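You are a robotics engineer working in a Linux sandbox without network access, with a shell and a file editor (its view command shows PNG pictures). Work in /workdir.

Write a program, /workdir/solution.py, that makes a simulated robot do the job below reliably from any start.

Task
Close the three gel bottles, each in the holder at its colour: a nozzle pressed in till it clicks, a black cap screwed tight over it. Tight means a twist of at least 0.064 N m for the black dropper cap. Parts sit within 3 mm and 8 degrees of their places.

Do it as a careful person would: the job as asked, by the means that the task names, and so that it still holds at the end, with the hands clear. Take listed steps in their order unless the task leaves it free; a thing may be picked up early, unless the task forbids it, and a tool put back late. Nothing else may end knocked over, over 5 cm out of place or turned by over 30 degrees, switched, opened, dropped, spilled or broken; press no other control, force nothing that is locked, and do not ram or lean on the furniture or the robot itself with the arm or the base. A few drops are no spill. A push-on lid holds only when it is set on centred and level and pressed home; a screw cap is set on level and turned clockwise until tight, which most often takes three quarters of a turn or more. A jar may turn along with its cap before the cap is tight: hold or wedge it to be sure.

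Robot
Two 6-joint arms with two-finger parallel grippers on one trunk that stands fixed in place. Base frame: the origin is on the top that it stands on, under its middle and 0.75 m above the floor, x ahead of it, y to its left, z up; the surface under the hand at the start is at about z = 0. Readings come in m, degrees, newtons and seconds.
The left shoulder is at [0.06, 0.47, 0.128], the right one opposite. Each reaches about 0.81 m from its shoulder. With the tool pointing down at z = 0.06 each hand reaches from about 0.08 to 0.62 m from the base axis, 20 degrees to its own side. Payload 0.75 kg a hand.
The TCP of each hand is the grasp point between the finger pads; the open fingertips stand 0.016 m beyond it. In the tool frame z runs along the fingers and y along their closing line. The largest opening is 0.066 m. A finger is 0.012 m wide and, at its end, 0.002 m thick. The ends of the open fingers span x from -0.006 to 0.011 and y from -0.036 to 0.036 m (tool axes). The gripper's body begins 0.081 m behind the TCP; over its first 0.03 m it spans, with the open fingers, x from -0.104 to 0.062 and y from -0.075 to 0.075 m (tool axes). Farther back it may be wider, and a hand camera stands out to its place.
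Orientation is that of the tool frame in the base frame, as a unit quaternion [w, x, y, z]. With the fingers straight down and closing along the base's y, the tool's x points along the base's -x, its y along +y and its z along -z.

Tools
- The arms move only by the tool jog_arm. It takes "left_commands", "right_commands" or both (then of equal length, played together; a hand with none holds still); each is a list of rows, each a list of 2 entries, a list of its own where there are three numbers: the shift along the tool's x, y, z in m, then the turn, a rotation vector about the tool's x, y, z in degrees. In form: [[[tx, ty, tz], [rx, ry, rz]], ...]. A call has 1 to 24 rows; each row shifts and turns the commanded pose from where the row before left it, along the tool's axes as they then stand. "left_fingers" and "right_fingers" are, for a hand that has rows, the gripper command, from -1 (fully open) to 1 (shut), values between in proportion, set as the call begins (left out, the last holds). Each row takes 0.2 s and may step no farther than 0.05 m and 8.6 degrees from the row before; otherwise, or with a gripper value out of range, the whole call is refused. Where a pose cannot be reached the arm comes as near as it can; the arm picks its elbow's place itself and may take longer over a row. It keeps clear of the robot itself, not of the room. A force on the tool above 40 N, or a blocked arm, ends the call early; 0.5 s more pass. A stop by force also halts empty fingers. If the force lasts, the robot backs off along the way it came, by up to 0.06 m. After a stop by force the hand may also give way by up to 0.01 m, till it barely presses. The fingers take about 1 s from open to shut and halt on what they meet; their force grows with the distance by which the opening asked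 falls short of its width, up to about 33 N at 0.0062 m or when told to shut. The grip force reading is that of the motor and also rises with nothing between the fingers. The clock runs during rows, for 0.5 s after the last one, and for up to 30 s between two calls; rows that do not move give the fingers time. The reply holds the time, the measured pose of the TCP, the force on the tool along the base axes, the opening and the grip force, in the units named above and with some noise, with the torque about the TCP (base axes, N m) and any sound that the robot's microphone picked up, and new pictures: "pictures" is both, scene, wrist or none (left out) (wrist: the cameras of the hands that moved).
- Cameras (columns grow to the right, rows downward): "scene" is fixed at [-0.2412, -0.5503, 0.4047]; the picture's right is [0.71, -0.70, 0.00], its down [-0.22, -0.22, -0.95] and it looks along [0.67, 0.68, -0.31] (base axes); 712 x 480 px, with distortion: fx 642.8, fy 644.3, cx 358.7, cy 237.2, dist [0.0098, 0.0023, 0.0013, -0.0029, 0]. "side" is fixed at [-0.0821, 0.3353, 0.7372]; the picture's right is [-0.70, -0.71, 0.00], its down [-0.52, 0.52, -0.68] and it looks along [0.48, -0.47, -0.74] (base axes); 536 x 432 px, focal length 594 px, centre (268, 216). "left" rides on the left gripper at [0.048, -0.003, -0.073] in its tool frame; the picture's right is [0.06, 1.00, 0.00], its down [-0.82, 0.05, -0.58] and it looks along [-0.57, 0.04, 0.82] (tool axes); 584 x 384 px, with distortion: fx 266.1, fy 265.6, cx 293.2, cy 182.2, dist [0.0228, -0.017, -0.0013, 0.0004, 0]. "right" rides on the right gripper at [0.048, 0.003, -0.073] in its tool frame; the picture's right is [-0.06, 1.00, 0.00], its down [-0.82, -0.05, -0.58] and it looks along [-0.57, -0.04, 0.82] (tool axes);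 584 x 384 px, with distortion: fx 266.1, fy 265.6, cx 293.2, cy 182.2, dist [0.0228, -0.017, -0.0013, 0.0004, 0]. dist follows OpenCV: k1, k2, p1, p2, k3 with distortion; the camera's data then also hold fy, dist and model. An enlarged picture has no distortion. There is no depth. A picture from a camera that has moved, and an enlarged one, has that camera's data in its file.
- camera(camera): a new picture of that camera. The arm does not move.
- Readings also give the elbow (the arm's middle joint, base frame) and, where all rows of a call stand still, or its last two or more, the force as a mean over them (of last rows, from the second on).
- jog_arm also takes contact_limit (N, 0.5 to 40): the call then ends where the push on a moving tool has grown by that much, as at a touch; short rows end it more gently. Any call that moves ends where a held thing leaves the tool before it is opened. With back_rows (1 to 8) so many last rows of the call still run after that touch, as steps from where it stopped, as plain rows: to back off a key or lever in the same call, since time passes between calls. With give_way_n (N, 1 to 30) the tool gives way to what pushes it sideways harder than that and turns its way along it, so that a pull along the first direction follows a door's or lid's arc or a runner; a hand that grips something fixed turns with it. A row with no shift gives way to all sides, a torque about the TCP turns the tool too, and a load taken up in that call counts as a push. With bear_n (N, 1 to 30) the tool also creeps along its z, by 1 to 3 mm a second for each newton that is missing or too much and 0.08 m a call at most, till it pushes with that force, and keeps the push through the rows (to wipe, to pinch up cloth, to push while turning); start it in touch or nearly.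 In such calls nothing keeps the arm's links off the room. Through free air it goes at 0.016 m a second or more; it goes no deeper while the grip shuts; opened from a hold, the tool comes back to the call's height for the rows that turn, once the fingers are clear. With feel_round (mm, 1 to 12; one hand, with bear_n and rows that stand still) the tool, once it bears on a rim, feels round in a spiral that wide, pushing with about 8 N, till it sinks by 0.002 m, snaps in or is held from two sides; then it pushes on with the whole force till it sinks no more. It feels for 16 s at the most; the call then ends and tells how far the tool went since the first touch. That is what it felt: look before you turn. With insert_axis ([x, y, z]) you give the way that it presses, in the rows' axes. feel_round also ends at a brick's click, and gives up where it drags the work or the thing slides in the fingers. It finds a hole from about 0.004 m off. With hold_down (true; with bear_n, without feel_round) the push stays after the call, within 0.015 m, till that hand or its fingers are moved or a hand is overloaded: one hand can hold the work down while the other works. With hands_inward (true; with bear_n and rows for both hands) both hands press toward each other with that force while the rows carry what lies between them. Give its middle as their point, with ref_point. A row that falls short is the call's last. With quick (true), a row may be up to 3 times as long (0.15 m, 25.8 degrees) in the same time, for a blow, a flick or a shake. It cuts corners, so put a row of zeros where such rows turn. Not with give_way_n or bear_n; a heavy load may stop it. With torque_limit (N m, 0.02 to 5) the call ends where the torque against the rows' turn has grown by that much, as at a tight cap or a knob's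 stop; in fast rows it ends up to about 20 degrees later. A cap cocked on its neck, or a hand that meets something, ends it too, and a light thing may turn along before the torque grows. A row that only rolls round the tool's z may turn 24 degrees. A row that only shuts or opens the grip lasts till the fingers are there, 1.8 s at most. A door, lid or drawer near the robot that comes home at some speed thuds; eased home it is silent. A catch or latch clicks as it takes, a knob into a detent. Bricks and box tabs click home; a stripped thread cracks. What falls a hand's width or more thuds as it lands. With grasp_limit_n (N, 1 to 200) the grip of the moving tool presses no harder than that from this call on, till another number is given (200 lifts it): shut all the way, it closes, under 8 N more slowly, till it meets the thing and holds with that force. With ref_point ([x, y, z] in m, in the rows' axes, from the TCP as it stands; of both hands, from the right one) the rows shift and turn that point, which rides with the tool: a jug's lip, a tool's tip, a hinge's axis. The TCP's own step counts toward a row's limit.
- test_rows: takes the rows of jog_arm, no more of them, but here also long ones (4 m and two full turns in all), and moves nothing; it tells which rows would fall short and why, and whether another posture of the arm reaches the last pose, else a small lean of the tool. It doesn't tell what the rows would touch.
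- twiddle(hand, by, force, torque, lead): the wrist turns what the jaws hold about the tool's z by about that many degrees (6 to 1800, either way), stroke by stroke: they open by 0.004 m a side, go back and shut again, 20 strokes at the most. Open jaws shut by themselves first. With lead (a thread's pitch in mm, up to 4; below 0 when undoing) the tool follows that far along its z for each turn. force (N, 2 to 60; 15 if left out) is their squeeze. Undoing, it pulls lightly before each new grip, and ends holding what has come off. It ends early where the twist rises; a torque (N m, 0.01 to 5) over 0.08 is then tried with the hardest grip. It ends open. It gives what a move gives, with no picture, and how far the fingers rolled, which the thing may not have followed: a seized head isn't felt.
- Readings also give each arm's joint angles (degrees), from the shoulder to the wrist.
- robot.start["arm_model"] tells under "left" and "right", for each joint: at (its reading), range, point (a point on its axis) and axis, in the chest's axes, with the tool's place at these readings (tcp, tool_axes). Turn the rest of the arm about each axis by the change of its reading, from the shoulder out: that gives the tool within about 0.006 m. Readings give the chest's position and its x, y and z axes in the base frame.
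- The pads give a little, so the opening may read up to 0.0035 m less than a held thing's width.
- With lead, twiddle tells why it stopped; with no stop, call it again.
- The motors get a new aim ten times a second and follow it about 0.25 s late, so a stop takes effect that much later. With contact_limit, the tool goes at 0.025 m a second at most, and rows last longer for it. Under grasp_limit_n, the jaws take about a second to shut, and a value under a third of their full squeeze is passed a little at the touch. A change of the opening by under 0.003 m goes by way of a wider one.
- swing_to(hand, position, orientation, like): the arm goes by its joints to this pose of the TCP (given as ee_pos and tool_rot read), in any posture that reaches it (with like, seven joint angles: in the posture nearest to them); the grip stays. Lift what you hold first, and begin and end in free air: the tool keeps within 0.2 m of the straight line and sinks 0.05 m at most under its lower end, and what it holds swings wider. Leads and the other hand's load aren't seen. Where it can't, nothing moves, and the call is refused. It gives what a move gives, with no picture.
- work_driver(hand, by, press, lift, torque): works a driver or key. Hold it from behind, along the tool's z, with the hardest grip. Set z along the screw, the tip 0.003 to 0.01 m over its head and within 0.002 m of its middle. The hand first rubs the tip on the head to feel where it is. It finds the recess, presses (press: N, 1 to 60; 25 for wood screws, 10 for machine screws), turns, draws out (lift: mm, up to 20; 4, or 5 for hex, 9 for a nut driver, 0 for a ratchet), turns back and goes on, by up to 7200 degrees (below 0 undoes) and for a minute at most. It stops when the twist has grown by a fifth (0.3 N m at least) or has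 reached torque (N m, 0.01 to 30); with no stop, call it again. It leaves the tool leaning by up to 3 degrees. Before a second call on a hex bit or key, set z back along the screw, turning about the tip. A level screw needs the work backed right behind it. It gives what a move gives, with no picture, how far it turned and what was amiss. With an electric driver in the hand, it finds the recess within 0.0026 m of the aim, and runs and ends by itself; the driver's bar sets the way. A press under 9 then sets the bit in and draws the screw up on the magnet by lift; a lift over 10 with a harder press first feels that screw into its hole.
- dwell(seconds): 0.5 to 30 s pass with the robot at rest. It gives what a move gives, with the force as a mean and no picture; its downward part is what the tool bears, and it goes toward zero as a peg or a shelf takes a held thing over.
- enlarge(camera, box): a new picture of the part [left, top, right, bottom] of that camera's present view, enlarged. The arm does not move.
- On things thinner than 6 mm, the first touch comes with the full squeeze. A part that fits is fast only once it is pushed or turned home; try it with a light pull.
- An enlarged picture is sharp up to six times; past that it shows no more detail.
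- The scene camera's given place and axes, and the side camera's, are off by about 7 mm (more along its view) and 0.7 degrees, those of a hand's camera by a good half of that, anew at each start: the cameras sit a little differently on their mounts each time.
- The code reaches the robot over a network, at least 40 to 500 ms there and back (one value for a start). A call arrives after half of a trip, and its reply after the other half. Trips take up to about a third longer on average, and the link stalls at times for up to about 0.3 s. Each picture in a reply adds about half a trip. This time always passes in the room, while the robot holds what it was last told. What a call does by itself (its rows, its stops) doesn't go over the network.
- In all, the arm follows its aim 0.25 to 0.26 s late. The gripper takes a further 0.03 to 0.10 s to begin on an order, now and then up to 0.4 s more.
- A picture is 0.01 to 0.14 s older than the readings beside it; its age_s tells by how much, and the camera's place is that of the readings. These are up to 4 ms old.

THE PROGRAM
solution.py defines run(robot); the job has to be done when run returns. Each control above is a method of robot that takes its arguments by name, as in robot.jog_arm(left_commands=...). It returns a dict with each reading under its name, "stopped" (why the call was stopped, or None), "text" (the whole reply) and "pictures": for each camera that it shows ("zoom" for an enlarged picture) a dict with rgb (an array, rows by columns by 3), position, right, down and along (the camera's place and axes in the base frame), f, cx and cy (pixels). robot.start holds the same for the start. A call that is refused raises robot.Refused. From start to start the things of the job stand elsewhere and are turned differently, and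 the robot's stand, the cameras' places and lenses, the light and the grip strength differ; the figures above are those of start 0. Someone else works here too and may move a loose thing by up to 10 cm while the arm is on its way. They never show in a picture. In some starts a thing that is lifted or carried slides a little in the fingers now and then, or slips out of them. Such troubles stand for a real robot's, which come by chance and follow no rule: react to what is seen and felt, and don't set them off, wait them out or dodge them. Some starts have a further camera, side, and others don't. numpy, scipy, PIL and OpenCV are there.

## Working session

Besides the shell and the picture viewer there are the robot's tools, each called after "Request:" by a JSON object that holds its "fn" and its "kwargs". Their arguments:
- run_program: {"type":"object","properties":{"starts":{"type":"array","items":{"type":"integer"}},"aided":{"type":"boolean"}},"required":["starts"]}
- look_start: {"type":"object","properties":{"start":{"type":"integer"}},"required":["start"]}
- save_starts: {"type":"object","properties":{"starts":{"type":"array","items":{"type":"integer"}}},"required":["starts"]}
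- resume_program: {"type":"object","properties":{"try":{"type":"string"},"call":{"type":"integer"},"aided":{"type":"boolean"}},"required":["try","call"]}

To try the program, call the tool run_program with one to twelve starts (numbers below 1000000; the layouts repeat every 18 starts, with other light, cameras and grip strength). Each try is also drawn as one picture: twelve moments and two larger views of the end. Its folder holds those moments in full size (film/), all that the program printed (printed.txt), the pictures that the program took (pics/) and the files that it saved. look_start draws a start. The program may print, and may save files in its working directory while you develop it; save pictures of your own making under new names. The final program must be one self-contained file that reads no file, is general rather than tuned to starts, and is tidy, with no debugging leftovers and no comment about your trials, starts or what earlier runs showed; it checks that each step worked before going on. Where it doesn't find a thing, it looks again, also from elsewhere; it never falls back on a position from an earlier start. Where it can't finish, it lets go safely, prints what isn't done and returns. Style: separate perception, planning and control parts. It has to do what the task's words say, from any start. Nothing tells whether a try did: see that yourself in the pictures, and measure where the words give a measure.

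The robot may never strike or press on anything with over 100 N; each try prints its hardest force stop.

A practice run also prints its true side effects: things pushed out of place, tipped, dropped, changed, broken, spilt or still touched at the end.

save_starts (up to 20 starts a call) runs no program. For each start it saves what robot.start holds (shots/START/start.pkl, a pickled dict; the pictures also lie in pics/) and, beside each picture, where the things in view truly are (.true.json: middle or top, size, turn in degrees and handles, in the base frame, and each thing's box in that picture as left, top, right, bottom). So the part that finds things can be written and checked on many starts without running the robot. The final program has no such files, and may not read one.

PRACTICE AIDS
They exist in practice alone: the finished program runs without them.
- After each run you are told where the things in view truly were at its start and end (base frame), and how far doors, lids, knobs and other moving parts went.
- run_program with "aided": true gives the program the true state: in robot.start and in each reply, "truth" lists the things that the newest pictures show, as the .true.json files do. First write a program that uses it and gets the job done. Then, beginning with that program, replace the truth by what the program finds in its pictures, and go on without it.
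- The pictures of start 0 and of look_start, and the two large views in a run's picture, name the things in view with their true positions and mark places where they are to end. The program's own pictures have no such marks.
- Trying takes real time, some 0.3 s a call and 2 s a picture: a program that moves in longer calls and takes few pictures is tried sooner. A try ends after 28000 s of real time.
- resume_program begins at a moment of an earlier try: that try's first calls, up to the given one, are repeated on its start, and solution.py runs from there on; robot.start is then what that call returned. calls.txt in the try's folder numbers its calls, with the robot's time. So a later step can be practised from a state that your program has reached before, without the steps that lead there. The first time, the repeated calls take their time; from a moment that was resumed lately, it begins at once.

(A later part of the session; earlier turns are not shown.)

```bash
cd /workdir; cat dev/src/20_perception.py
```

```text
# ======================================================================================
# Perception
# ======================================================================================

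def tool_reading(reply, side):
    w, x, y, z = reply[f"{side}_tool_rot"]
    return frame(Rotation.from_quat([x, y, z, w]).as_matrix(), reply[f"{side}_ee_pos"])


def rigid(pose):
    return frame(Rotation.from_matrix(pose[:3, :3]).as_matrix(), pose[:3, 3])


class View:
    """A hand camera's picture. Its pose starts as the stated one and is corrected by an ArmModel."""

    def __init__(self, reply, side):
        picture = reply["pictures"][side]
        self.side, self.opening = side, reply[f"{side}_opening"]
        self.image = cv2.GaussianBlur(np.asarray(picture["rgb"], np.float32), (0, 0), 0.7)
        self.focal = np.array([picture["f"], picture.get("fy", picture["f"])])
        self.centre = np.array([picture["cx"], picture["cy"]]) - 0.5
        self.distortion = picture.get("dist", np.zeros(5))
        self.stated = rigid(frame(np.array([picture[axis] for axis in ("right", "down", "along")]).T,
                                  picture["position"]))
        self.stated_mount = inverse(tool_reading(reply, side)) @ self.stated
        self.pose, self.tool, self.joints = self.stated, None, None
        self.clear = np.ones(self.image.shape[:2], np.uint8)

    @property
    def eye(self):
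        return self.pose[:3, 3]

    def moved(self, pose):
        """The same picture, taken to be seen from another pose."""
        other = copy.copy(self)
        other.pose = pose
        return other

    def distort(self, flat):
        k1, k2, p1, p2 = self.distortion[:4]
        x, y = flat[..., 0], flat[..., 1]
        r2 = np.minimum(x * x + y * y, 2.2)
        gain = 1 + r2 * (k1 + k2 * r2)
        return np.stack([x * (gain + 2 * p1 * y) + p2 * (r2 + 2 * x * x),
                         y * (gain + 2 * p2 * x) + p1 * (r2 + 2 * y * y)], -1)

    def project(self, points):
        local = (points - self.eye) @ self.pose[:3, :3]
        return self.distort(local[..., :2] / np.maximum(local[..., 2:], 1e-3)) * self.focal + self.centre

    def on_plane(self, pixels, z):
        flat = seen = (np.asarray(pixels, float) - self.centre) / self.focal
        for _ in range(3):
            flat = flat + seen - self.distort(flat)
        rays = np.concatenate([flat, np.ones_like(flat[..., :1])], -1) @ self.pose[:3, :3].T
        return self.eye + rays * (z - self.eye[2]) / np.minimum(rays[..., 2:], -0.05)

    def scale(self, point):
        """Pixels per metre at a point."""
        return self.focal[0] / max((point - self.eye) @ self.pose[:3, 2], 0.02)

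    def slopes(self, points, normals):
        """How far points move along picture normals for each metre that they move in the room."""
        local = (points - self.eye) @ self.pose[:3, :3]
        depth, across = np.maximum(local[:, 2:], 1e-3), normals * self.focal
        return (np.c_[across, -(across * local[:, :2] / depth).sum(1)] / depth) @ self.pose[:3, :3].T

    def sample(self, layer, pixels):
        """Values of a layer at a table of pixels; zero outside the picture."""
        return cv2.remap(layer, pixels.astype(np.float32), None, cv2.INTER_LINEAR)

    def sees(self, pixels):
        column, row = np.moveaxis(np.rint(np.clip(pixels, -1, 1e4)).astype(int), -1, 0)
        rows, columns = self.clear.shape
        inside = (column > 0) & (column < columns - 1) & (row > 0) & (row < rows - 1)
        return inside & (self.clear[row * inside, column * inside] > 0)

    def cover(self, layer, points, margin=0):
        """Clear the part of a layer that the convex hull of some points hides."""
        hull = cv2.convexHull(np.int32(np.clip(self.project(points), -2e4, 2e4)))
        cv2.fillConvexPoly(layer, hull, 0)
        if margin:
            cv2.polylines(layer, [hull], True, 0, 2 * margin)

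    def without(self, hulls, margin=2):
        """The same picture, with what these convex hulls hide left out."""
        other = copy.copy(self)
        other.clear = self.clear.copy()
        for points in hulls:
            self.cover(other.clear, points, margin)
        return other

    def edge_pixels(self, pose, edges):
        """Where edges lie in the picture, and the normals that point to their right."""
        points = apply(pose, edges.points)
        pixels = self.project(points)
        way = unit(self.project(points + 1e-4 * edges.tangents @ pose[:3, :3].T) - pixels)
        return pixels, np.c_[-way[:, 1], way[:, 0]]


@dataclass
class Matches:
    """Model points, and for each the line in a picture that it should lie on."""
    points: np.ndarray
    pixels: np.ndarray
    normals: np.ndarray
    weights: np.ndarray
    reach: float

    def errors(self, view, pose):
        return ((view.project(apply(pose, self.points)) - self.pixels) * self.normals).sum(1)

    def equations(self, view, pose, centre):
        """Normal equations for a step (see nudged) of the model about a centre."""
        points, errors = apply(pose, self.points), self.errors(view, pose)
        slopes = view.slopes(points, self.normals)
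        rows = np.c_[slopes, np.cross(points - centre, slopes)]
        weighted = rows.T * (self.weights / (1 + (4 * errors / self.reach) ** 2) ** 1.5 / 0.6 ** 2)
        return weighted @ rows, weighted @ errors


def match(view, pose, edges, reach):
    """Look across each edge, up to reach pixels either way, for the colour step that it should show."""
    pixels, normals = view.edge_pixels(pose, edges)
    offsets = np.arange(-reach - 1, reach + 1.01, 0.5)
    seen = view.sees(pixels)
    pixels, normals, edges = pixels[seen], normals[seen], edges[seen]
    if not seen.any():
        return Matches(edges.points, pixels, normals, np.zeros(0), reach)
    lines = pixels[:, None] + offsets[:, None] * normals[:, None]
    colours = view.sample(view.image, lines)
    profile = np.einsum("nsc,nc->ns", colours, edges.steps / (colours.mean(1) + 10))
    drop = profile[:, :-2] - profile[:, 2:]
    before, here, after, offsets = drop[:, :-2], drop[:, 1:-1], drop[:, 2:], offsets[2:-2]
    peaks = (here >= before) & (here > after) & (here > 0.01) & view.sees(lines[:, 2:-2])
    merit = peaks * np.sqrt(np.abs(here)) * np.exp(-1.4 * (offsets / reach) ** 2)
    best = np.arange(len(pixels)), merit.argmax(1)
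    bend = np.minimum(before - 2 * here + after, -1e-9)[best]
    offset = peaks[best] * (offsets[best[1]] + 0.25 * (before - after)[best] / bend)
    weights = peaks[best] * np.minimum(1, here[best] / 0.05)
    return Matches(edges.points, pixels + offset[:, None] * normals, normals, weights, reach)


def support(view, pose, edges, width, shifts=np.zeros((1, 3))):
    """How well a picture bears out edges, for each shift of the model: (sum of agreement, sum of weight)."""
    if not len(edges.points):
        return np.zeros((2, len(shifts)))
    points = apply(pose, edges.points)
    pixels = view.project(points + shifts[:, None])
    across = view.edge_pixels(pose, edges)[1] * max(1.0, width * view.scale(points.mean(0)))
    left, right = view.sample(view.image, pixels - across), view.sample(view.image, pixels + across)
    contrast = ((left - right) / (left + right + 20) * unit(edges.steps)).sum(-1)
    weights = view.sees(pixels) * np.linalg.norm(edges.steps, axis=1)
    return np.array([(np.tanh(contrast / 0.07) * weights).sum(1), weights.sum(1)])


def spread(shift, tilt, rise=None, spin=None):
    """Weights that hold a fitted pose near its first guess, from the deviations that are expected."""
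    deviations = [shift, shift, shift if rise is None else rise, tilt, tilt, tilt if spin is None else spin]
    return np.diag(np.array(deviations) ** -2.0)


def fit(pose, centre, edges_in, views, firmness, reaches):
    """Move a model till its edges lie on those in the pictures. Reaches are in metres, from wide to fine."""
    first, pivot = pose @ frame(position=centre), frame(position=centre)
    for reach in reaches:
        found = [match(view, pose, edges_in(view, pose), max(2.0, reach * view.scale(apply(pose, centre))))
                 for view in views]
        for _ in range(3):
            normal, pull = firmness.copy(), firmness @ difference(pose @ pivot, first)
            for view, matches in zip(views, found):
                more_normal, more_pull = matches.equations(view, pose, apply(pose, centre))
                normal, pull = normal + more_normal, pull + more_pull
            pose = nudged(pose, -np.linalg.solve(normal, pull), apply(pose, centre))
    return pose


# --------------------------------------------------------------------------------------
# Where the hands truly are
# --------------------------------------------------------------------------------------

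FINGER_CORNERS = np.array([(x, y, z) for z, *span in FINGER_SECTIONS for x in span[:2] for y in span[2:]])


def finger_edges(opening):
    return sum((outline(finger(FINGER_OUTLINE, opening, side)[k:k + 2], 2 * MM, side * BRIGHT, closed=False)
                for side in (1, -1) for k in (0, 1, 3)), Edges(*np.zeros((3, 0, 3))))


class ArmModel:
    """Tells where a hand and its camera truly are from the motors' readings.

    The errors are an offset for each joint and the sag of shoulder, elbow and wrist under their load.
    """

    ERROR_SPREAD = np.array([0.7, 0.7, 0.7, 2, 2, 4, 0.5, 0.5, 0.3]) * DEG
    MOUNT_SPREAD = np.array([4 * MM] * 3 + [0.4 * DEG] * 3)

    def __init__(self, start, side):
        self.chain = Chain(start, side)
        self.errors, self.mount_error = np.zeros(9), np.zeros(6)
        self.stated_mount = View(start, side).stated_mount

    @property
    def mount(self):
        return nudged(self.stated_mount, self.mount_error)

    def misreading(self, q, errors):
        tool, elbow, wrist, axes = self.chain.links(q)
        load = 0.4 * tool[..., :3, 3] + 0.6 * wrist
        levers = [(np.cross(UP, load - pivot) * axes[..., joint, :]).sum(-1) / usual
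                  for joint, pivot, usual in ((1, self.chain.shoulder, 0.3), (2, elbow, 0.25), (4, wrist, 0.08))]
        sag = errors[..., 6:] * (np.stack(levers, -1) - (1, 1, 0))
        return errors[..., :6] + sag @ np.eye(6)[[1, 2, 4]]

    def true_joints(self, q):
        return q + self.misreading(q, self.errors)

    def pose(self, q):
        return self.chain.pose(self.true_joints(q))

    def joints(self, pose):
        """The readings at which the tool truly has a pose; NaN where it is out of reach."""
        true = self.chain.joints(pose)
        return true - self.misreading(true - self.errors[:6], self.errors)

    def camera_slopes(self, q):
        """How the camera's pose changes with the errors and the mount's error."""
        errors = self.errors + 1e-5 * np.eye(9)
        tool = self.pose(q)
        cameras = list(self.chain.pose(q + self.misreading(q, errors)) @ self.mount)
        cameras += [tool @ nudged(self.mount, 1e-5 * step) for step in np.eye(6)]
        return np.array([difference(camera, tool @ self.mount) for camera in cameras]).T / 1e-5

    def place(self, view):
        """Give a view its true pose and leave the fingers out of it."""
        view.joints = self.chain.joints(view.stated @ inverse(self.stated_mount))
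        view.tool = self.pose(view.joints)
        view.pose = view.tool @ self.mount
        view.clear[:] = 1
        for side in (1, -1):
            view.cover(view.clear, apply(view.tool, finger(FINGER_CORNERS, view.opening, side)), 3)
        return view

    def find_mount(self, views):
        """Fit the camera's place on the hand to the open fingers, which stay put while the room passes by."""
        self.stated_mount = rigid(np.mean([view.stated_mount for view in views], 0))
        still = views[0].moved(self.stated_mount)
        still.image = np.median([view.image for view in views], 0).astype(np.float32)
        still.clear = np.ones_like(still.clear)
        edges, eye = finger_edges(WIDE_OPEN), self.stated_mount[:3, 3]
        shifts = lattice(15 * MM, 15 * MM, 2.5 * MM)
        hand = frame(position=shifts[support(still, np.eye(4), edges, 2 * MM, shifts)[0].argmax()])
        hand = fit(hand, eye, lambda *_: edges, [still], spread(5 * MM, 0.4 * DEG), np.array([3, 2, 1, 0.5]) * MM)
        self.mount_error = difference(inverse(hand) @ self.stated_mount, self.stated_mount)
        return match(still.moved(self.mount), np.eye(4), edges, 2)


def lattice(across, up, spacing):
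    """Shifts on a grid that spans so far either way."""
    flat, rise = (np.arange(-int(span / spacing + 1e-6), span / spacing + 1e-6) * spacing for span in (across, up))
    return np.stack(np.meshgrid(flat, flat, rise), -1).reshape(-1, 3)


class Calibration:
    """Adjusts both arm models and the fixtures' places together, so that all the pictures agree."""

    WOBBLE = np.array([0.3 * MM] * 3 + [0.05 * DEG] * 3)
    FLAT = [0, 1, 5]

    def __init__(self, models, views):
        self.models, self.views, self.places = models, views, {}
        self.wobble = np.zeros((len(views), 6))
        self.fingers = {side: model.find_mount([view for view in views if view.side == side])
                        for side, model in models.items()}
        for view in views:
            models[view.side].place(view)

    def step(self, sightings):
        """One Gauss-Newton step. sightings holds, for each view, a dict of Matches by fixture."""
        names, arms = list(self.places), list(self.models.values())
        first_place = 15 * len(arms)
        first_view = first_place + 3 * len(names)
        values = np.concatenate([np.r_[arm.errors, arm.mount_error] for arm in arms]
                                + [np.zeros(3 * len(names)), self.wobble.ravel()])
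        firmness = np.concatenate([ArmModel.ERROR_SPREAD, ArmModel.MOUNT_SPREAD] * len(arms)
                                  + [np.ones(3 * len(names))] + [self.WOBBLE] * len(self.views)) ** -2.0
        normal, pull = np.diag(firmness), firmness * values

        def add(equations, slopes):
            normal[:] += slopes.T @ equations[0] @ slopes
            pull[:] += slopes.T @ equations[1]

        for index, (view, sighting) in enumerate(zip(self.views, sightings)):
            model, camera = self.models[view.side], np.zeros((6, len(values)))
            camera[:, 15 * arms.index(model):][:, :15] = model.camera_slopes(view.joints)
            camera[:, first_view + 6 * index:][:, :6] = np.eye(6)
            for name, matches in sighting.items():
                slopes, column = -camera, first_place + 3 * names.index(name)
                slopes[self.FLAT, column + np.arange(3)] = 1
                slopes[:3, column + 2] = np.cross(UP, view.eye - self.places[name][:3, 3])
                add(matches.equations(view, self.places[name], view.eye), slopes)
        for index, (side, model) in enumerate(self.models.items()):
            view = next(view for view in self.views if view.side == side).moved(model.mount)
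< truncated lines 308-314 >
...d(self.places[name], own @ np.eye(6)[self.FLAT])
        self.wobble = values[first_view:].reshape(-1, 6)
        for view, wobble in zip(self.views, self.wobble):
            model = self.models[view.side]
            view.pose = nudged(model.pose(view.joints) @ model.mount, wobble)

    def sight(self, reaches):
        return [{name: match(view, self.places[name], FIXTURE_EDGES[name], reach) for name, reach in reaches.items()}
                for view in self.views]

    def solve(self):
        """The scene's fixtures, or None if the pictures cannot be made to agree."""
        pairs = holder_dots(self.views)
        if not pairs:
            return None
        self.places["holder"] = pairs[0].holder
        for reach in (200, 60, 20, 8):
            self.step([{"holder": dot_matches([pair for pair in pairs if pair.view is view], reach)}
                       for view in self.views])
        for reach in (8, 6, 4, 3):
            self.step(self.sight({"holder": reach}))
        self.places["board"] = find_board(self.views)
        for reach in (12, 10, 8, 6, 4, 3, 2.5, 2, 2):
            self.step(self.sight({"holder": min(reach, 4), "board": reach}))
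        if self.agreement() < 0.6:
            return None
        return Scene(self.places["holder"], self.places["board"], find_leaflet(self.views, self.places["board"]))

    def agreement(self):
        """The least share of a fixture's edges that lie where they should, among the views that show much of it."""
        shares = [np.mean((np.abs(matches.errors(view, self.places[name])) < 1) & (matches.weights > 0))
                  for view, sighting in zip(self.views, self.sight({"holder": 2, "board": 2}))
                  for name, matches in sighting.items() if len(matches.points) > 60]
        return np.percentile(shares, 15) if shares else 0.0


# --------------------------------------------------------------------------------------
# Fixtures
# --------------------------------------------------------------------------------------

def painted(image):
    """Masks of the red, green and blue pixels."""
    hue, strength, value = cv2.split(cv2.cvtColor(image, cv2.COLOR_RGB2HSV))
    return {"red": ((hue < 16) | (hue > 335)) & (strength > 0.27) & (value > 55),
            "green": (hue > 75) & (hue < 160) & (strength > 0.22) & (value > 35),
            "blue": (hue > 198) & (hue < 240) & (strength > 0.27) & (value > 45)}


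@dataclass
class DotPair:
    view: View
    holder: np.ndarray
    points: np.ndarray
    pixels: np.ndarray


def holder_dots(views):
    """Pairs of coloured dots, spaced as on the holder, that agree on where it stands."""
    pairs = []
    for view in views:
        dots = []
        for colour, mask in painted(view.image).items():
            _, _, stats, centres = cv2.connectedComponentsWithStats(mask * view.clear)
            for (_, _, width, height, count), pixel in zip(stats[1:], centres[1:]):
                if count > max(12, 0.55 * width * height):
                    spot, right, below = view.on_plane(pixel + np.array([(0, 0), (1, 0), (0, 1)]), HOLDER_TOP)
                    area = count * np.linalg.norm(np.cross(right - spot, below - spot))
                    if 0.45 < area / (np.pi * DOT_RADIUS ** 2) < 1.7:
                        dots.append((np.array([POCKET_ALONG[colour], DOT_ACROSS, HOLDER_TOP]), pixel, spot))
        for pair in itertools.combinations(dots, 2):
            points, pixels, spots = map(np.array, zip(*pair))
            span = points[1, 0] - points[0, 0]
            if span and abs(np.linalg.norm(spots[1] - spots[0]) / abs(span) - 1) < 0.13:
                way = (spots[1] - spots[0]) / span
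                rotation = about(2, np.arctan2(way[1], way[0]))
                pairs.append(DotPair(view, frame(rotation, spots.mean(0) - rotation @ points.mean(0)), points, pixels))

    def agree(a, b):
        step = difference(a.holder, b.holder)
        return np.linalg.norm(step[:3]) < 0.05 and abs(step[5]) < 15 * DEG

    return max(([pair] + [other for other in pairs if other is not pair and agree(pair, other)] for pair in pairs),
               key=len, default=[])


def dot_matches(pairs, reach):
    points = np.reshape([pair.points for pair in pairs], (-1, 3)).repeat(2, 0)
    pixels = np.reshape([pair.pixels for pair in pairs], (-1, 2)).repeat(2, 0)
    return Matches(points, pixels, np.tile(np.eye(2), (2 * len(pairs), 1)), np.ones(len(points)), reach)


CELL = 4 * MM
GROUND = np.stack(np.meshgrid(np.arange(-0.04, 0.68, CELL), np.arange(-0.52, 0.52, CELL), [0.0], indexing="ij"),
                  -1)[:, :, 0]


def vote(views, layers, points, doubt=0.5):
    """The mean of each view's layer at a table of points, over the views that see them."""
    total, count = 0.0, doubt
    for view, layer in zip(views, layers):
        pixels = view.project(points)
        seen = view.sees(pixels).reshape(points.shape[:2] + (1,) * (layer.ndim - 2))
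        total, count = total + view.sample(layer, pixels) * seen, count + seen
    return np.float32(total / count)


def greyness(view):
    """From 1 on the board and on paper to -1 on the wooden table."""
    red, _, blue = cv2.split(view.image)
    warmth = (red - blue) / (red + blue + 10)
    return np.clip((np.percentile(warmth[view.clear > 0], 85) - warmth) * 12 - 1.2, -1, 1)


def best_border(layer, yaws, inner, outer):
    """The level frame in which a map is highest in one rectangle and lowest in a wider one around it."""
    best = (-np.inf, None)
    for yaw in yaws:
        kernel = np.zeros((161, 161), np.float32)
        for corners, value in ((outer, -1), (inner, 1)):
            cells = apply(level_frame(0, 0, 0, yaw), corners)[:, 1::-1] / CELL + 80
            cv2.fillConvexPoly(kernel, np.int32(cells * 16), value, shift=4)
        kernel /= np.where(kernel > 0, (kernel > 0).sum(), (kernel < 0).sum())
        scores = cv2.filter2D(layer, -1, kernel, borderType=cv2.BORDER_CONSTANT)
        cell = np.unravel_index(scores.argmax(), scores.shape)
        best = max(best, (scores[cell], level_frame(*GROUND[cell], yaw)), key=lambda found: found[0])
    return best[1]


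def find_board(views):
    grey = vote(views, map(greyness, views), GROUND + UP * BOARD_TOP)
    return best_border(grey, np.arange(-130, -49, 2) * DEG, rectangle(0, BOARD_SIZE),
                       rectangle(0, np.add(BOARD_SIZE, 0.03)))


def fixture_score(name, pose, views):
    agreement, weight = sum(support(view, pose, FIXTURE_EDGES[name], 0.5 * MM) for view in views)[:, 0]
    return agreement / (weight + 3)


def fit_fixture(name, pose, views, reaches):
    pose = fit(pose, np.zeros(3), lambda *_: FIXTURE_EDGES[name], views, spread(0.02, 1e-4, 1e-5, 0.1), reaches)
    return level_frame(*pose[:2, 3], 0, heading(pose))


def find_leaflet(views, board):
    """The leaflet stands behind the board; its lower edge shows as a grey strip on the table."""
    paper = vote(views, map(greyness, views), GROUND + UP * LEAFLET_FOOT)
    paper[apply(inverse(board), GROUND)[..., 1] < BOARD_SIZE[1] / 2] = -1
    width = LEAFLET_SIZE[0]
    pose = best_border(paper, np.arange(-110, -69, 1.5) * DEG, rectangle(0, (width, 0.03), (0, 0.015)),
                       rectangle(0, (width + 0.06, 0.05), (0, 0.005)))
    pose = fit_fixture("leaflet", pose, views, np.array([14, 10, 7, 5, 3]) * MM)
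    return pose if fixture_score("leaflet", pose, views) > 0.25 else None


def holder_hulls(holder):
    return [apply(holder, np.vstack([rectangle(z, HOLDER_SIZE) for z in (BOARD_TOP, HOLDER_TOP)]))]


def part_hulls(part):
    return list(apply(part.pose, part.kind.solid.corners))


# --------------------------------------------------------------------------------------
# Parts
# --------------------------------------------------------------------------------------

LIKELY = 0.55


def part_edges(part):
    def edges_in(view, pose):
        return part.kind.solid.edges(apply(inverse(pose), view.eye), pose[2, :3], part.colour)
    return edges_in


def part_scores(part, views, width, shifts=np.zeros((1, 3))):
    agreement, weight = sum(support(view, part.pose, part_edges(part)(view, part.pose), width, shifts)
                            for view in views)
    return agreement / (weight + 4)


def scan(part, views, across, up):
    """The part, shifted to where its edges are borne out best."""
    shifts = lattice(across, up, 1.8 * part.kind.detail)
    scores = part_scores(part, views, 1.1 * part.kind.detail, shifts)
    return replace(part, pose=shifted(part.pose, shifts[scores.argmax()]), score=scores.max())


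def refine(part, views, firmness):
    reaches = np.array([2.5, 1.8, 1.2, 0.8, 0.5]) * part.kind.detail
    part = replace(part, pose=fit(part.pose, UP * part.kind.bulk, part_edges(part), views, firmness, reaches))
    return replace(part, score=part_scores(part, views, 0.4 * MM)[0])


def stand(part, views, floor):
    """Fit a part that stands upright on a floor of known height."""
    pose = level_frame(*part.middle[:2], floor, heading(part.pose))
    part = refine(replace(part, pose=pose), views, spread(5 * MM, 0.05 * DEG, 0.1 * MM, 20 * DEG))
    return replace(part, pose=level_frame(*part.pose[:3, 3], heading(part.pose)))


def settle(part, views, scene):
    """Fit a part freely, and again as standing on its floor if it turns out to be upright."""
    part = refine(part, views, spread(5 * MM, 12 * DEG))
    floors = {scene.floor(part.middle + shift) for shift in lattice(4 * MM, 0, 4 * MM)}
    floor = min(floors, key=lambda z: abs(z - part.pose[2, 3]))
    if lean(part.pose) < 12 * DEG and abs(floor - part.pose[2, 3]) < 4 * MM:
        standing = stand(part, views, floor)
        return standing if standing.score > part.score - 0.08 else part
    return part


def guesses(kind, colour, spot, upright):
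    """The ways in which a part may stand, or else lie or lean, about a spot."""
    if upright:
        angles = [(yaw, 0, 0) for yaw in range(0, 90 if kind.square else 1, 10)]
    else:
        postures = [(90, 0), (90, 25), (90, -25), (60, 0)] if kind.square else [(98, 0), (70, 0)]
        angles = [(yaw, tilt, roll) for yaw in range(0, 360, 15) for tilt, roll in postures]
    for yaw, tilt, roll in np.array(angles) * DEG:
        rotation = about(2, yaw) @ about(1, tilt) @ about(2, roll)
        height = BOARD_TOP / 2 + kind.radius * np.sin(tilt) + kind.bulk * max(np.cos(tilt), 0)
        yield Part(kind, colour, frame(rotation, np.r_[spot[:2], height] - rotation[:, 2] * kind.bulk))


def best_views(views, spot, radius, count):
    """Near views, from differing sides, that show the room around a spot."""
    around = spot + lattice(radius, 0, radius)
    merits = {view: view.sees(view.project(around)).mean() ** 3 * view.scale(spot) for view in views}
    chosen = []
    while len(chosen) < count and max(merits.values(), default=0) > 150:
        chosen.append(max(merits, key=merits.get))
        way = unit(chosen[-1].eye - spot)
        merits = {view: merit * min(1.0, 0.4 + np.linalg.norm(unit(view.eye - spot) - way))
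                  for view, merit in merits.items() if view is not chosen[-1]}
    return chosen


def examine(kind, colour, spot, views, scene):
    """The pose that best explains the pictures of a spot as showing a part of this kind."""
    views, best = best_views(views, spot, kind.length / 3, 4), Part(kind, colour, np.eye(4))
    for upright in (True, False):
        if len(views) >= 2 and best.score < kind.sure:
            scanned = sorted((scan(guess, views, 5.5 * kind.detail, 5.5 * MM)
                              for guess in guesses(kind, colour, spot, upright)), key=lambda part: -part.score)
            best = max([best] + [settle(part, views, scene) for part in scanned[:2 if upright else 5]],
                       key=lambda part: part.score)
    return best


def likeness(view, kind, colour):
    """For each pixel, from 0 to 1, how much it looks like a part of this kind."""
    if colour:
        return np.float32(painted(view.image)[colour])
    brightness = view.image.max(2)
    usual = np.median(brightness[view.clear > 0])
    if kind is CAP:
        return np.clip((0.6 - brightness / usual) * 4, 0, 1)
    blue = np.uint8(cv2.GaussianBlur(view.image[..., 2], (0, 0), 0.7))
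    around = np.zeros_like(blue)
    for angle in np.arange(12) * np.pi / 12:
        end = np.rint(22 * np.array([np.cos(angle), np.sin(angle)])).astype(int)
        line = cv2.line(np.zeros((45, 45), np.uint8), 22 - end, 22 + end, 1)
        around = np.maximum(around, cv2.dilate(cv2.erode(blue, line), line[::-1, ::-1]))
    pale = view.image.min(2) > np.maximum(0.7 * brightness, 0.6 * usual)
    return pale * np.clip((np.float32(blue) / (np.float32(around) + 5) - 1.01) * 8, 0, 1)


def free_ground(scene, points):
    """Whether a loose part could be at these points."""
    x, y = points[..., 0], points[..., 1]
    free = (np.hypot(x, y) > 0.055) & (np.hypot(x - 0.04, np.abs(y) - 0.47) > 0.13) & (y > -0.47)
    if scene.leaflet is not None:
        face = apply(inverse(scene.leaflet @ LEAFLET_FACE), points)
        free &= (face[..., 2] > 2 * MM) | (np.abs(face[..., 0]) > LEAFLET_SIZE[0] / 2)
    return free


def spots(kind, colour, views, scene):
    """Places where all pictures show something like a part of this kind, the likeliest first."""
    layers = [likeness(view, kind, colour) for view in views]
    heights = np.linspace(kind.radius - 2 * MM, BOARD_TOP + kind.length / 2, 3)
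    votes = np.array([vote(views, layers, GROUND + UP * z, 0.8) ** 2 * free_ground(scene, GROUND + UP * z)
                      for z in heights])
    votes = ndimage.gaussian_filter(votes, (0.6, *[0.6 * kind.radius / CELL] * 2))
    peaks = (votes == ndimage.maximum_filter(votes, (5, *[int(2.5 * kind.radius / CELL) | 1] * 2))) & (votes > 0.02)
    for level, row, column in np.argwhere(peaks)[np.argsort(-votes[peaks])]:
        yield GROUND[row, column] + UP * heights[level]


def find_parts(kind, colour, count, views, scene):
    """Up to count parts of one kind that the scene does not hold yet."""
    views = [view.without(hull for part in scene.parts for hull in part_hulls(part)) for view in views]
    fixtures = holder_hulls(scene.holder) if kind is NOZZLE else []
    if scene.leaflet is not None:
        fixtures.append(apply(scene.leaflet, LEAFLET_CORNERS))
    found = []

    def apart(point):
        return all(np.linalg.norm(point - part.middle) > kind.radius + part.kind.radius - 3 * MM
                   for part in scene.parts + found)

    for spot in itertools.islice(filter(apart, spots(kind, colour, [view.without(fixtures) for view in views], scene)),
                                 count + 4):
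        part = examine(kind, colour, spot, views, scene)
        if part.score > LIKELY and apart(part.middle):
            found.append(part)
        if sum(part.score > kind.sure - 0.05 for part in found) >= count:
            break
    return sorted(found, key=lambda part: -part.score)[:count]
```

```bash
cd /workdir; cat dev/src/30_planning.py; cat dev/build.py; cat solution.py
```

```text
# ======================================================================================
# Planning
# ======================================================================================

GRIP_DEPTH = 11.6 * MM      # a part's axis crosses the fingers this far beyond the TCP
HOVER = 55 * MM             # length of the straight way to and from a grip
FAR = 30 * MM               # clearances beyond this are all alike
TIGHT = 2.5 * MM            # least clearance on a slow, straight way

# Boxes in the tool frame (x, y and z ranges): rail, motor, and the two camera housings.
HAND_BOXES = np.array([[(-24, 30), (-75, 75), (-96, -72)], [(-35, 12), (-20, 20), (-130, -96)],
                       [(-108, -55), (-21, 21), (-135, -95)], [(20, 62), (-10, 10), (-90, -68)]]) * MM


def box_skin(ranges):
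    """Points spread over a box's faces."""
    grid = np.stack(np.meshgrid(*(np.linspace(a, b, int((b - a) / (15 * MM)) + 2) for a, b in ranges)), -1)
    points = grid.reshape(-1, 3)
    return points[np.isclose(points[:, :, None], ranges).any((1, 2))]


def finger_skin():
    points = []
    for z in np.array([15.6, 10, 4, -3, -10, -20, -32, -45, -58]) * MM:
        x0, x1, y0, y1 = (np.interp(-z, -FINGER_SECTIONS[:, 0], column) for column in FINGER_SECTIONS.T[1:])
        points += [(x, y, z) for x in np.linspace(x0, x1, 3 if z > -15 * MM else 4) for y in (y0, y1)]
    return np.array(points)


FINGER_SKIN = finger_skin()
BODY_SKIN = np.vstack([box_skin(ranges) for ranges in HAND_BOXES])
CAMERA_CORNERS = np.array(list(itertools.product(*HAND_BOXES[2])))


def ready_opening(kind):
    return kind.width + 12 * MM


class Room:
    """The things that a hand must keep clear of, as boxes with rounded upright edges."""

    def __init__(self, scene=None, without=(), hands=()):
        self.things = []
        self.add(np.eye(4), (0.104, 0.104), 0, 0.035, corner=0.052)
        self.add(np.eye(4), (0.084, 0.084), 0, 0.1, corner=0.042)
        self.add(np.eye(4), (0.05, 0.05), 0, 0.9, corner=0.025)
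        for y in (0.47, -0.47):
            self.add(level_frame(0.03, y, 0), (0.26, 0.21), 0, 0.03, corner=0.04)
            self.add(level_frame(0.06, y, 0), (0.16, 0.16), 0, 0.2, corner=0.08)
        self.add(level_frame(0.32, -0.7, 0), (0.6, 0.45), 0, 0.09)
        for hand in hands:
            self.add(hand, (0.23, 0.23), -0.26, 0.02, corner=0.115)
        if scene is None:
            return
        self.add(scene.board, BOARD_SIZE, -0.1, BOARD_TOP, give=1.5 * MM)
        self.add(scene.board @ level_frame(0, RACK_AHEAD, 0), RACK_SIZE, 0, RACK_TOP, give=1 * MM)
        self.add(scene.holder, HOLDER_SIZE, 0, HOLDER_TOP)
        if scene.leaflet is not None:
            face = scene.leaflet @ LEAFLET_FACE @ level_frame(0, LEAFLET_SIZE[1] / 2, 0)
            self.add(face, LEAFLET_SIZE, -0.1, 0)
        for part in scene.parts:
            if part not in without:
                self.add_part(part)

    def add(self, pose, size, low, high, corner=0.0, give=0.0):
        corners = apply(pose, np.vstack([rectangle(z, size) for z in (low, high)]))
        self.things.append((inverse(pose @ frame(position=UP * (low + high) / 2)),
                            np.r_[size, high - low] / 2, corner, give, corners.min(0), corners.max(0)))

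    def add_part(self, part):
        kind = part.kind
        shoulder, neck = {BOTTLE: (60 * MM, 10 * MM), NOZZLE: (20 * MM, 4 * MM), CAP: (28 * MM, 8.5 * MM)}[kind]
        self.add(part.pose, (2 * kind.radius,) * 2, 0, shoulder, corner=3 * MM if kind.square else kind.radius)
        self.add(part.pose, (2 * neck,) * 2, 0, kind.length, corner=neck)

    def distance(self, points, reach=FAR, table=True):
        """From each of a list of points to the nearest thing; only right up to reach."""
        nearest = points[:, 2] + 1.5 * MM if table else np.full(len(points), reach)
        x, y, z = np.ascontiguousarray(points.T)
        for back, half, corner, give, low, high in self.things:
            near = np.flatnonzero((z < high[2] + reach) & (y > low[1] - reach) & (y < high[1] + reach)
                                  & (x > low[0] - reach) & (x < high[0] + reach))
            out = np.abs(apply(back, points[near])) - half + (corner, corner, 0)
            flat = np.hypot(*np.maximum(out[:, :2], 0).T) + np.minimum(out[:, :2].max(1), 0) - corner
            gap = np.maximum(np.maximum(flat, out[:, 2]), np.hypot(np.maximum(flat, 0), np.maximum(out[:, 2], 0)))
            nearest[near] = np.minimum(nearest[near], gap + give)
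        return nearest

    def clearance(self, model, q, opening, load=np.zeros((0, 3))):
        """How far an arm stays from everything, and from itself, at each of a list of readings."""
        if not len(q):
            return np.zeros(0)
        tool, elbow, wrist, _ = model.chain.links(model.true_joints(q))
        fingers = np.vstack([finger(FINGER_SKIN, opening, side) for side in (1, -1)])
        skin = apply(tool, np.vstack([fingers, BODY_SKIN, load]))
        padding = np.r_[(FINGER_SKIN[0, 2] - fingers[:, 2]) * 0.03, [3 * MM] * len(BODY_SKIN), np.zeros(len(load))]
        gaps = self.distance(skin.reshape(-1, 3)).reshape(len(q), -1) - padding
        forearm = wrist[:, None] + np.linspace(0, 1, 11)[:, None] * (elbow - wrist)[:, None]
        limbs = np.concatenate([apply(tool, np.outer([-0.13, -0.16, -0.19], UP)), forearm], 1)
        limb_gaps = self.distance(limbs.reshape(-1, 3), 0.08).reshape(len(q), -1) - 0.042
        own = np.linalg.norm(apply(tool, CAMERA_CORNERS)[:, :, None] - forearm[:, None], axis=-1).min((1, 2)) - 0.025
        return np.minimum.reduce([gaps.min(1), limb_gaps.min(1), own, np.full(len(q), FAR)])


def joint_room(model, q):
    """The angle to the nearest joint limit, a stretched elbow or a straight wrist; NaN out of reach."""
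    low, high = model.chain.limits.T
    return np.minimum(q - np.maximum(low, np.array([-180, -180, 24, -180, 15, -180]) * DEG), high - q).min(-1)


def strain(model, room, poses, opening):
    """What it costs to hold the tool at each of these poses; infinite where it cannot be there."""
    q = model.joints(poses)
    spare, cost = joint_room(model, q), np.full(len(poses), np.inf)
    able = np.flatnonzero(spare > 3 * DEG)
    gap = room.clearance(model, q[able], opening)
    cost[able] = np.where(gap < TIGHT, np.inf, np.maximum(12 * MM - gap, 0) / (4 * MM))
    return cost + np.nan_to_num(np.maximum(25 * DEG - spare, 0) / (12 * DEG) + np.abs(q[:, 5]) / 8)


def backed_off(poses, length=HOVER):
    return poses @ frame(position=-UP * length)


def between(a, b):
    """Joint angles from a to b, in small steps."""
    return np.linspace(a, b, int((np.abs(b - a) / (1, 1, 1, 2, 2, 4)).max() / (1.2 * DEG)) + 2)


def straight(model, start, end, step=3 * MM):
    """Readings that take the tool in a straight line from one pose to another."""
    change = difference(end, start)
    count = int(max(np.linalg.norm(change[:3]) / step, np.linalg.norm(change[3:]) / (step * 8))) + 1
    return model.joints(np.array([nudged(start, change * share) for share in np.arange(1, count + 1) / count]))


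def route(model, room, start, end, opening, load=np.zeros((0, 3))):
    """Joint angles that lead from start to end: up, across by way of one stop if need be, and down."""
    def gap(path):
        return room.clearance(model, path, opening, load).min() if (joint_room(model, path) > 0).all() else -np.inf

    def rises(q):
        pose = model.pose(q)
        least = min(gap(q[None]), TIGHT) - 0.5 * MM
        paths = [np.vstack([q, straight(model, pose, shifted(pose, UP * height), 10 * MM)])
                 for height in (0.0, 0.025, 0.05, 0.08, 0.12)]
        return paths[:1] + [path for path in paths[1:] if np.isfinite(path).all() and gap(path) > least]

    def over(x, y, z):
        return model.joints(frame(DOWN, (x, y * np.sign(model.chain.shoulder[1]), z)))

    ends = sorted(itertools.product(rises(start), rises(end)), key=lambda pair: len(pair[0]) + len(pair[1]))
    stops = [np.r_[over(x, y, z)[:5], (start[5] + end[5]) / 2]
             for z in (0.2, 0.27) for y in (0.1, 0.25) for x in (0.24, 0.32, 0.17)]
    for margin in (18 * MM, 8 * MM):
        for up, down in ends:
            if gap(np.array([up[-1], down[-1]])) > margin and gap(between(up[-1], down[-1])) > margin:
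                return [up, between(up[-1], down[-1]), down[::-1]]
    up, down = ends[-1]
    for margin in (8 * MM, min(gap(np.array([up[-1], down[-1]])), 5 * MM) - 1 * MM):
        for stop in [(up[-1] + down[-1]) / 2] + sorted(stops, key=lambda q: np.abs(q - up[-1] / 2 - down[-1] / 2).sum()):
            across = [between(up[-1], stop), between(stop, down[-1])]
            if gap(np.vstack(across)) > max(margin, 0):
                return [up, *across, down[::-1]]
    return None


def grip_pose(kind, slant):
    """The tool's pose in a part's frame, the fingers closing along its y and slanting from its axis."""
    sideways = np.minimum(np.abs(slant) / (40 * DEG), 1)
    height = np.interp(sideways, (0, 1), kind.grip_heights)
    off_centre = 2.5 * MM * (sideways if kind is CAP else np.ones_like(sideways))
    touch = np.stack([off_centre, 0 * sideways, GRIP_DEPTH + 0 * sideways], -1)
    return frame(about(1, slant) @ DOWN, height[..., None] * UP) @ frame(position=-touch)


def resting(kind, spot, yaws, tilt):
    """Poses of a part whose bulk is over a spot and whose lowest point is on it."""
    lowest = (kind.solid.corners @ about(1, tilt)[2]).min()
    rotations = about(2, yaws) @ about(1, tilt)
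    return frame(rotations, spot - UP * lowest - rotations[..., 2] * kind.bulk * (1, 1, 0))


@dataclass
class Move:
    """One pick and place. The part's frame is first spun about its axis so that the fingers close along its y."""
    side: str
    spin: float
    slant: float
    cost: float
    target: np.ndarray = None
    last: bool = False


class Planner:
    """Finds the next move that brings a part nearer to its seat: straight there, or by way of the table."""

    YAWS = np.arange(0, 360, 15) * DEG

    def __init__(self, models, scene, part, seat, base, parked):
        self.models, self.scene, self.part, self.seat, self.kind = models, scene, part, seat, part.kind
        self.rooms = {side: Room(scene, [part], [parked[other] for other in SIDES if other != side]) for side in SIDES}
        self.spots = self.free_spots()
        self.seatings = {side: self.best_seating(side, Room(scene, [part, *base])) for side in SIDES}

    def rate(self, side, poses, room=None):
        """The cost of gripping or letting go at these poses, the ways there and back included."""
        model, room, opening = self.models[side], room or self.rooms[side], ready_opening(self.kind)
        tilt, roll = np.pi - lean(poses), np.abs(np.arcsin(poses[:, 2, 1]))
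        cost = np.where((tilt < 62 * DEG) & (roll < 32 * DEG), (tilt / (40 * DEG)) ** 2 + roll / (10 * DEG), np.inf)
        for way, width, share in ((poses, opening, 1), (backed_off(poses, HOVER / 2), opening, 0.1),
                                  (backed_off(poses), WIDE_OPEN, 0.3), (shifted(poses, UP * HOVER), opening, 0.3)):
            able = np.isfinite(cost)
            cost[able] += share * strain(model, room, way[able], width)
        return cost

    def spins(self, part):
        if self.kind.square:
            return np.arange(4) * np.pi / 2
        return self.YAWS + np.arctan2(part.pose[2, 1], part.pose[2, 0])

    def picks(self, part):
        """The best grip on a part for each hand and slant."""
        slants = np.array([0, -15, 15, -30, 30]) if part.upright else np.arange(-120, 121, 4)
        spins, found = self.spins(part), []
        poses = part.pose @ frame(about(2, spins)) @ grip_pose(self.kind, slants * DEG)[:, None]
        for side in SIDES:
            costs = self.rate(side, poses.reshape(-1, 4, 4)).reshape(len(slants), -1)
            found += [Move(side, spins[cost.argmin()], slant * DEG, cost.min())
                      for slant, cost in zip(slants, costs) if np.isfinite(cost.min())]
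        return sorted(found, key=lambda move: move.cost)

    def best_seating(self, side, room):
        targets = self.seat @ frame(about(2, np.arange(4) * np.pi / 2 if self.kind.square else self.YAWS))
        grips = targets @ grip_pose(self.kind, np.array(0.0))
        costs = self.rate(side, grips, room) + strain(self.models[side], room, backed_off(grips, HOVER + 15 * MM),
                                                      self.kind.width) * 0.1
        return costs.min(), targets[costs.argmin()]

    def free_spots(self):
        """Level places to put a part down, roomy ones near its seat first."""
        grid = np.array([(x, y, 0.0) for x in np.arange(0.12, 0.48, 0.02) for y in np.arange(-0.38, 0.39, 0.02)])
        reach = self.kind.length - self.kind.bulk + 5 * MM
        floors = np.array([[self.scene.floor(point + shift) for shift in lattice(reach, 0, reach)] for point in grid])
        grid = (grid + UP * floors[:, :1])[np.ptp(floors, axis=1) == 0]
        room = Room(self.scene, [self.part])
        room.things = [thing for thing in room.things if thing[-1][2] > BOARD_TOP + MM]
        space = room.distance(grid * (1, 1, 0) + UP * 0.015, 0.1, table=False)
        merits = np.minimum(space, reach + 0.03) - 0.1 * np.linalg.norm(grid - self.seat[:3, 3], axis=1)
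        merits[(space < reach + 8 * MM) | ~free_ground(self.scene, grid)] = -np.inf
        spots = []
        while np.isfinite(merits.max()) and len(spots) < 20:
            spots.append(grid[merits.argmax()])
            merits[np.linalg.norm(grid - spots[-1], axis=1) < 0.065] = -np.inf
        return spots

    def puts(self, picks, spot, tilts, yaws):
        """Moves that leave the part on a spot at one of these tilts, the easiest first."""
        targets = np.concatenate([resting(self.kind, spot, yaws, tilt) for tilt in tilts])
        extra = np.minimum(lean(targets), 20 * DEG) / (10 * DEG)
        moves = []
        for pick in picks:
            costs = pick.cost + extra + self.rate(pick.side, targets @ grip_pose(self.kind, np.array(pick.slant)))
            moves += [replace(pick, cost=cost, target=target) for cost, target in zip(costs, targets) if cost < np.inf]
        return sorted(moves, key=lambda move: move.cost)

    def stagings(self, part, picks, lying):
        """Moves worth trying that stand the part on a free spot, or else lay it down there."""
        if lying:
            picks = [pick for side in SIDES for pick in [pick for pick in picks if pick.side == side][:2]]
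            for spot in self.spots[:8]:
                moves = self.puts(picks, spot, (self.kind.lying, -self.kind.lying), self.YAWS[::3])
                headings = {}
                for move in moves:
                    headings.setdefault(tuple(np.round(move.target[:2, 2], 2)), move)
                yield from headings.values()
        else:
            picks = [pick for pick in picks if abs(pick.slant) < 61 * DEG]
            slack = 0.0 if part.upright else self.kind.rights_itself
            best = [move for spot in self.spots
                    for move in self.puts(picks, spot, sorted({-slack, 0.0, slack}), self.YAWS[::2])[:1]]
            yield from sorted(best, key=lambda move: round(move.cost))

    def search(self, part, depth):
        picks = self.picks(part)
        direct = [replace(pick, cost=pick.cost + self.seatings[pick.side][0], target=self.seatings[pick.side][1],
                          last=True) for pick in picks if part.upright and pick.slant == 0]
        direct = min(direct, key=lambda move: move.cost, default=None)
        if direct and np.isfinite(direct.cost):
            return direct
        for lying in (False, True)[:min(depth, 1 if part.upright else 2)]:
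            for move in self.stagings(part, picks, lying):
                pose = move.target if lying else level_frame(*move.target[:3, 3], heading(move.target))
                if self.search(replace(part, pose=pose), depth - 1):
                    return move
        return None

    def next_move(self):
        if all(cost == np.inf for cost, _ in self.seatings.values()):
            return None
        return self.search(self.part, 2)


def viewpoints(model, room, point, distance):
    """Readings from which a hand's camera has a point clear of the fingers, and the ways it then looks."""
    ahead = model.mount[:3, 3] + distance * np.array([-np.sin(17 * DEG), 0, np.cos(17 * DEG)])
    rotations = np.concatenate([about(2, Planner.YAWS) @ DOWN @ about(1, tilt * DEG) for tilt in (0, 15, -15, -30)])
    poses = frame(rotations, point) @ frame(position=-ahead)
    costs = strain(model, room, poses, WIDE_OPEN) + (np.pi - lean(poses)) / (40 * DEG)
    able = costs < 3.5
    return model.joints(poses[able]), unit(point - (poses[able] @ model.mount)[:, :3, 3]), costs[able]
import glob,sys
def source(): return ''.join(open(f).read() for f in sorted(glob.glob('/workdir/dev/src/*.py')))
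if __name__=='__main__':
    open('/workdir/dev/sol.py','w').write(source())
    if len(sys.argv)>1:
        open('/workdir/solution.py','w').write(source()+(open(sys.argv[1]).read() if sys.argv[1]!='final' else ''))
import sys,pickle; sys.path.insert(0,'/workdir/dev')
exec(open('/workdir/dev/src/00_head.py').read())
def run(robot):
    log=[('start',{},robot.start)]; last=[robot.start]
    def call(name,tag=None,**kw):
        r=getattr(robot,name)(**kw); log.append((name,dict(kw,tag=tag),r))
        if 'clock' in r: last[0]=r
        return r
    C={s:Chain(robot.start,s) for s in SIDES}
    rd=lambda s:np.array(last[0][s+'_joint angles'])[Chain.JOINTS]*DEG
    Q={s:rd(s) for s in SIDES}
    def go(s,q,hold=2,**kw):
        c=C[s]; n=1
        while True:
            u=np.linspace(0,1,n+1); P=c.pose(Q[s]+(q-Q[s])*u[:,None]); D=inverse(P[:-1])@P[1:]; w=turn_vector(D[:,:3,:3])/DEG
            if np.linalg.norm(D[:,:3,3],axis=1).max()<.035 and np.linalg.norm(w,axis=1).max()<8.3: break
            n+=1
        rows=[[d[:3,3].tolist(),x.tolist()] for d,x in zip(D,w)]+[[[0,0,0],[0,0,0]]]*hold
        while rows:
            r=call('jog_arm',tag=(s,q) if len(rows)<=24 else None,**{s+'_commands':rows[:24]},**(kw if len(rows)<=24 else {})); rows=rows[24:]
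            if r['stopped']: print('STOP',r['stopped'])
        Q[s]=q
    def P(s,x,y,z,yaw,tilt):
        g=1 if s=='left' else -1
        return C[s].joints(frame(about(2,g*yaw*DEG)@DOWN@about(1,-tilt*DEG),(x,g*y,z)))
    for s in SIDES: go(s,P(s,.24,.40,.26,0,0))
    for s in SIDES:
        for a in ((.33,.27,.24,15,0),(.31,.11,.23,-10,0),(.17,.08,.22,0,-5),(.26,.13,.22,-85,0),(.24,.20,.23,75,0),(.25,.06,.22,160,0),(.32,.10,.21,-40,8)):
            q=P(s,*a); go(s,q,pictures='wrist')
        go(s,P(s,.24,.40,.26,0,0))
    call('camera',camera='scene')
    pickle.dump(log,open('log.pkl','wb'))
```

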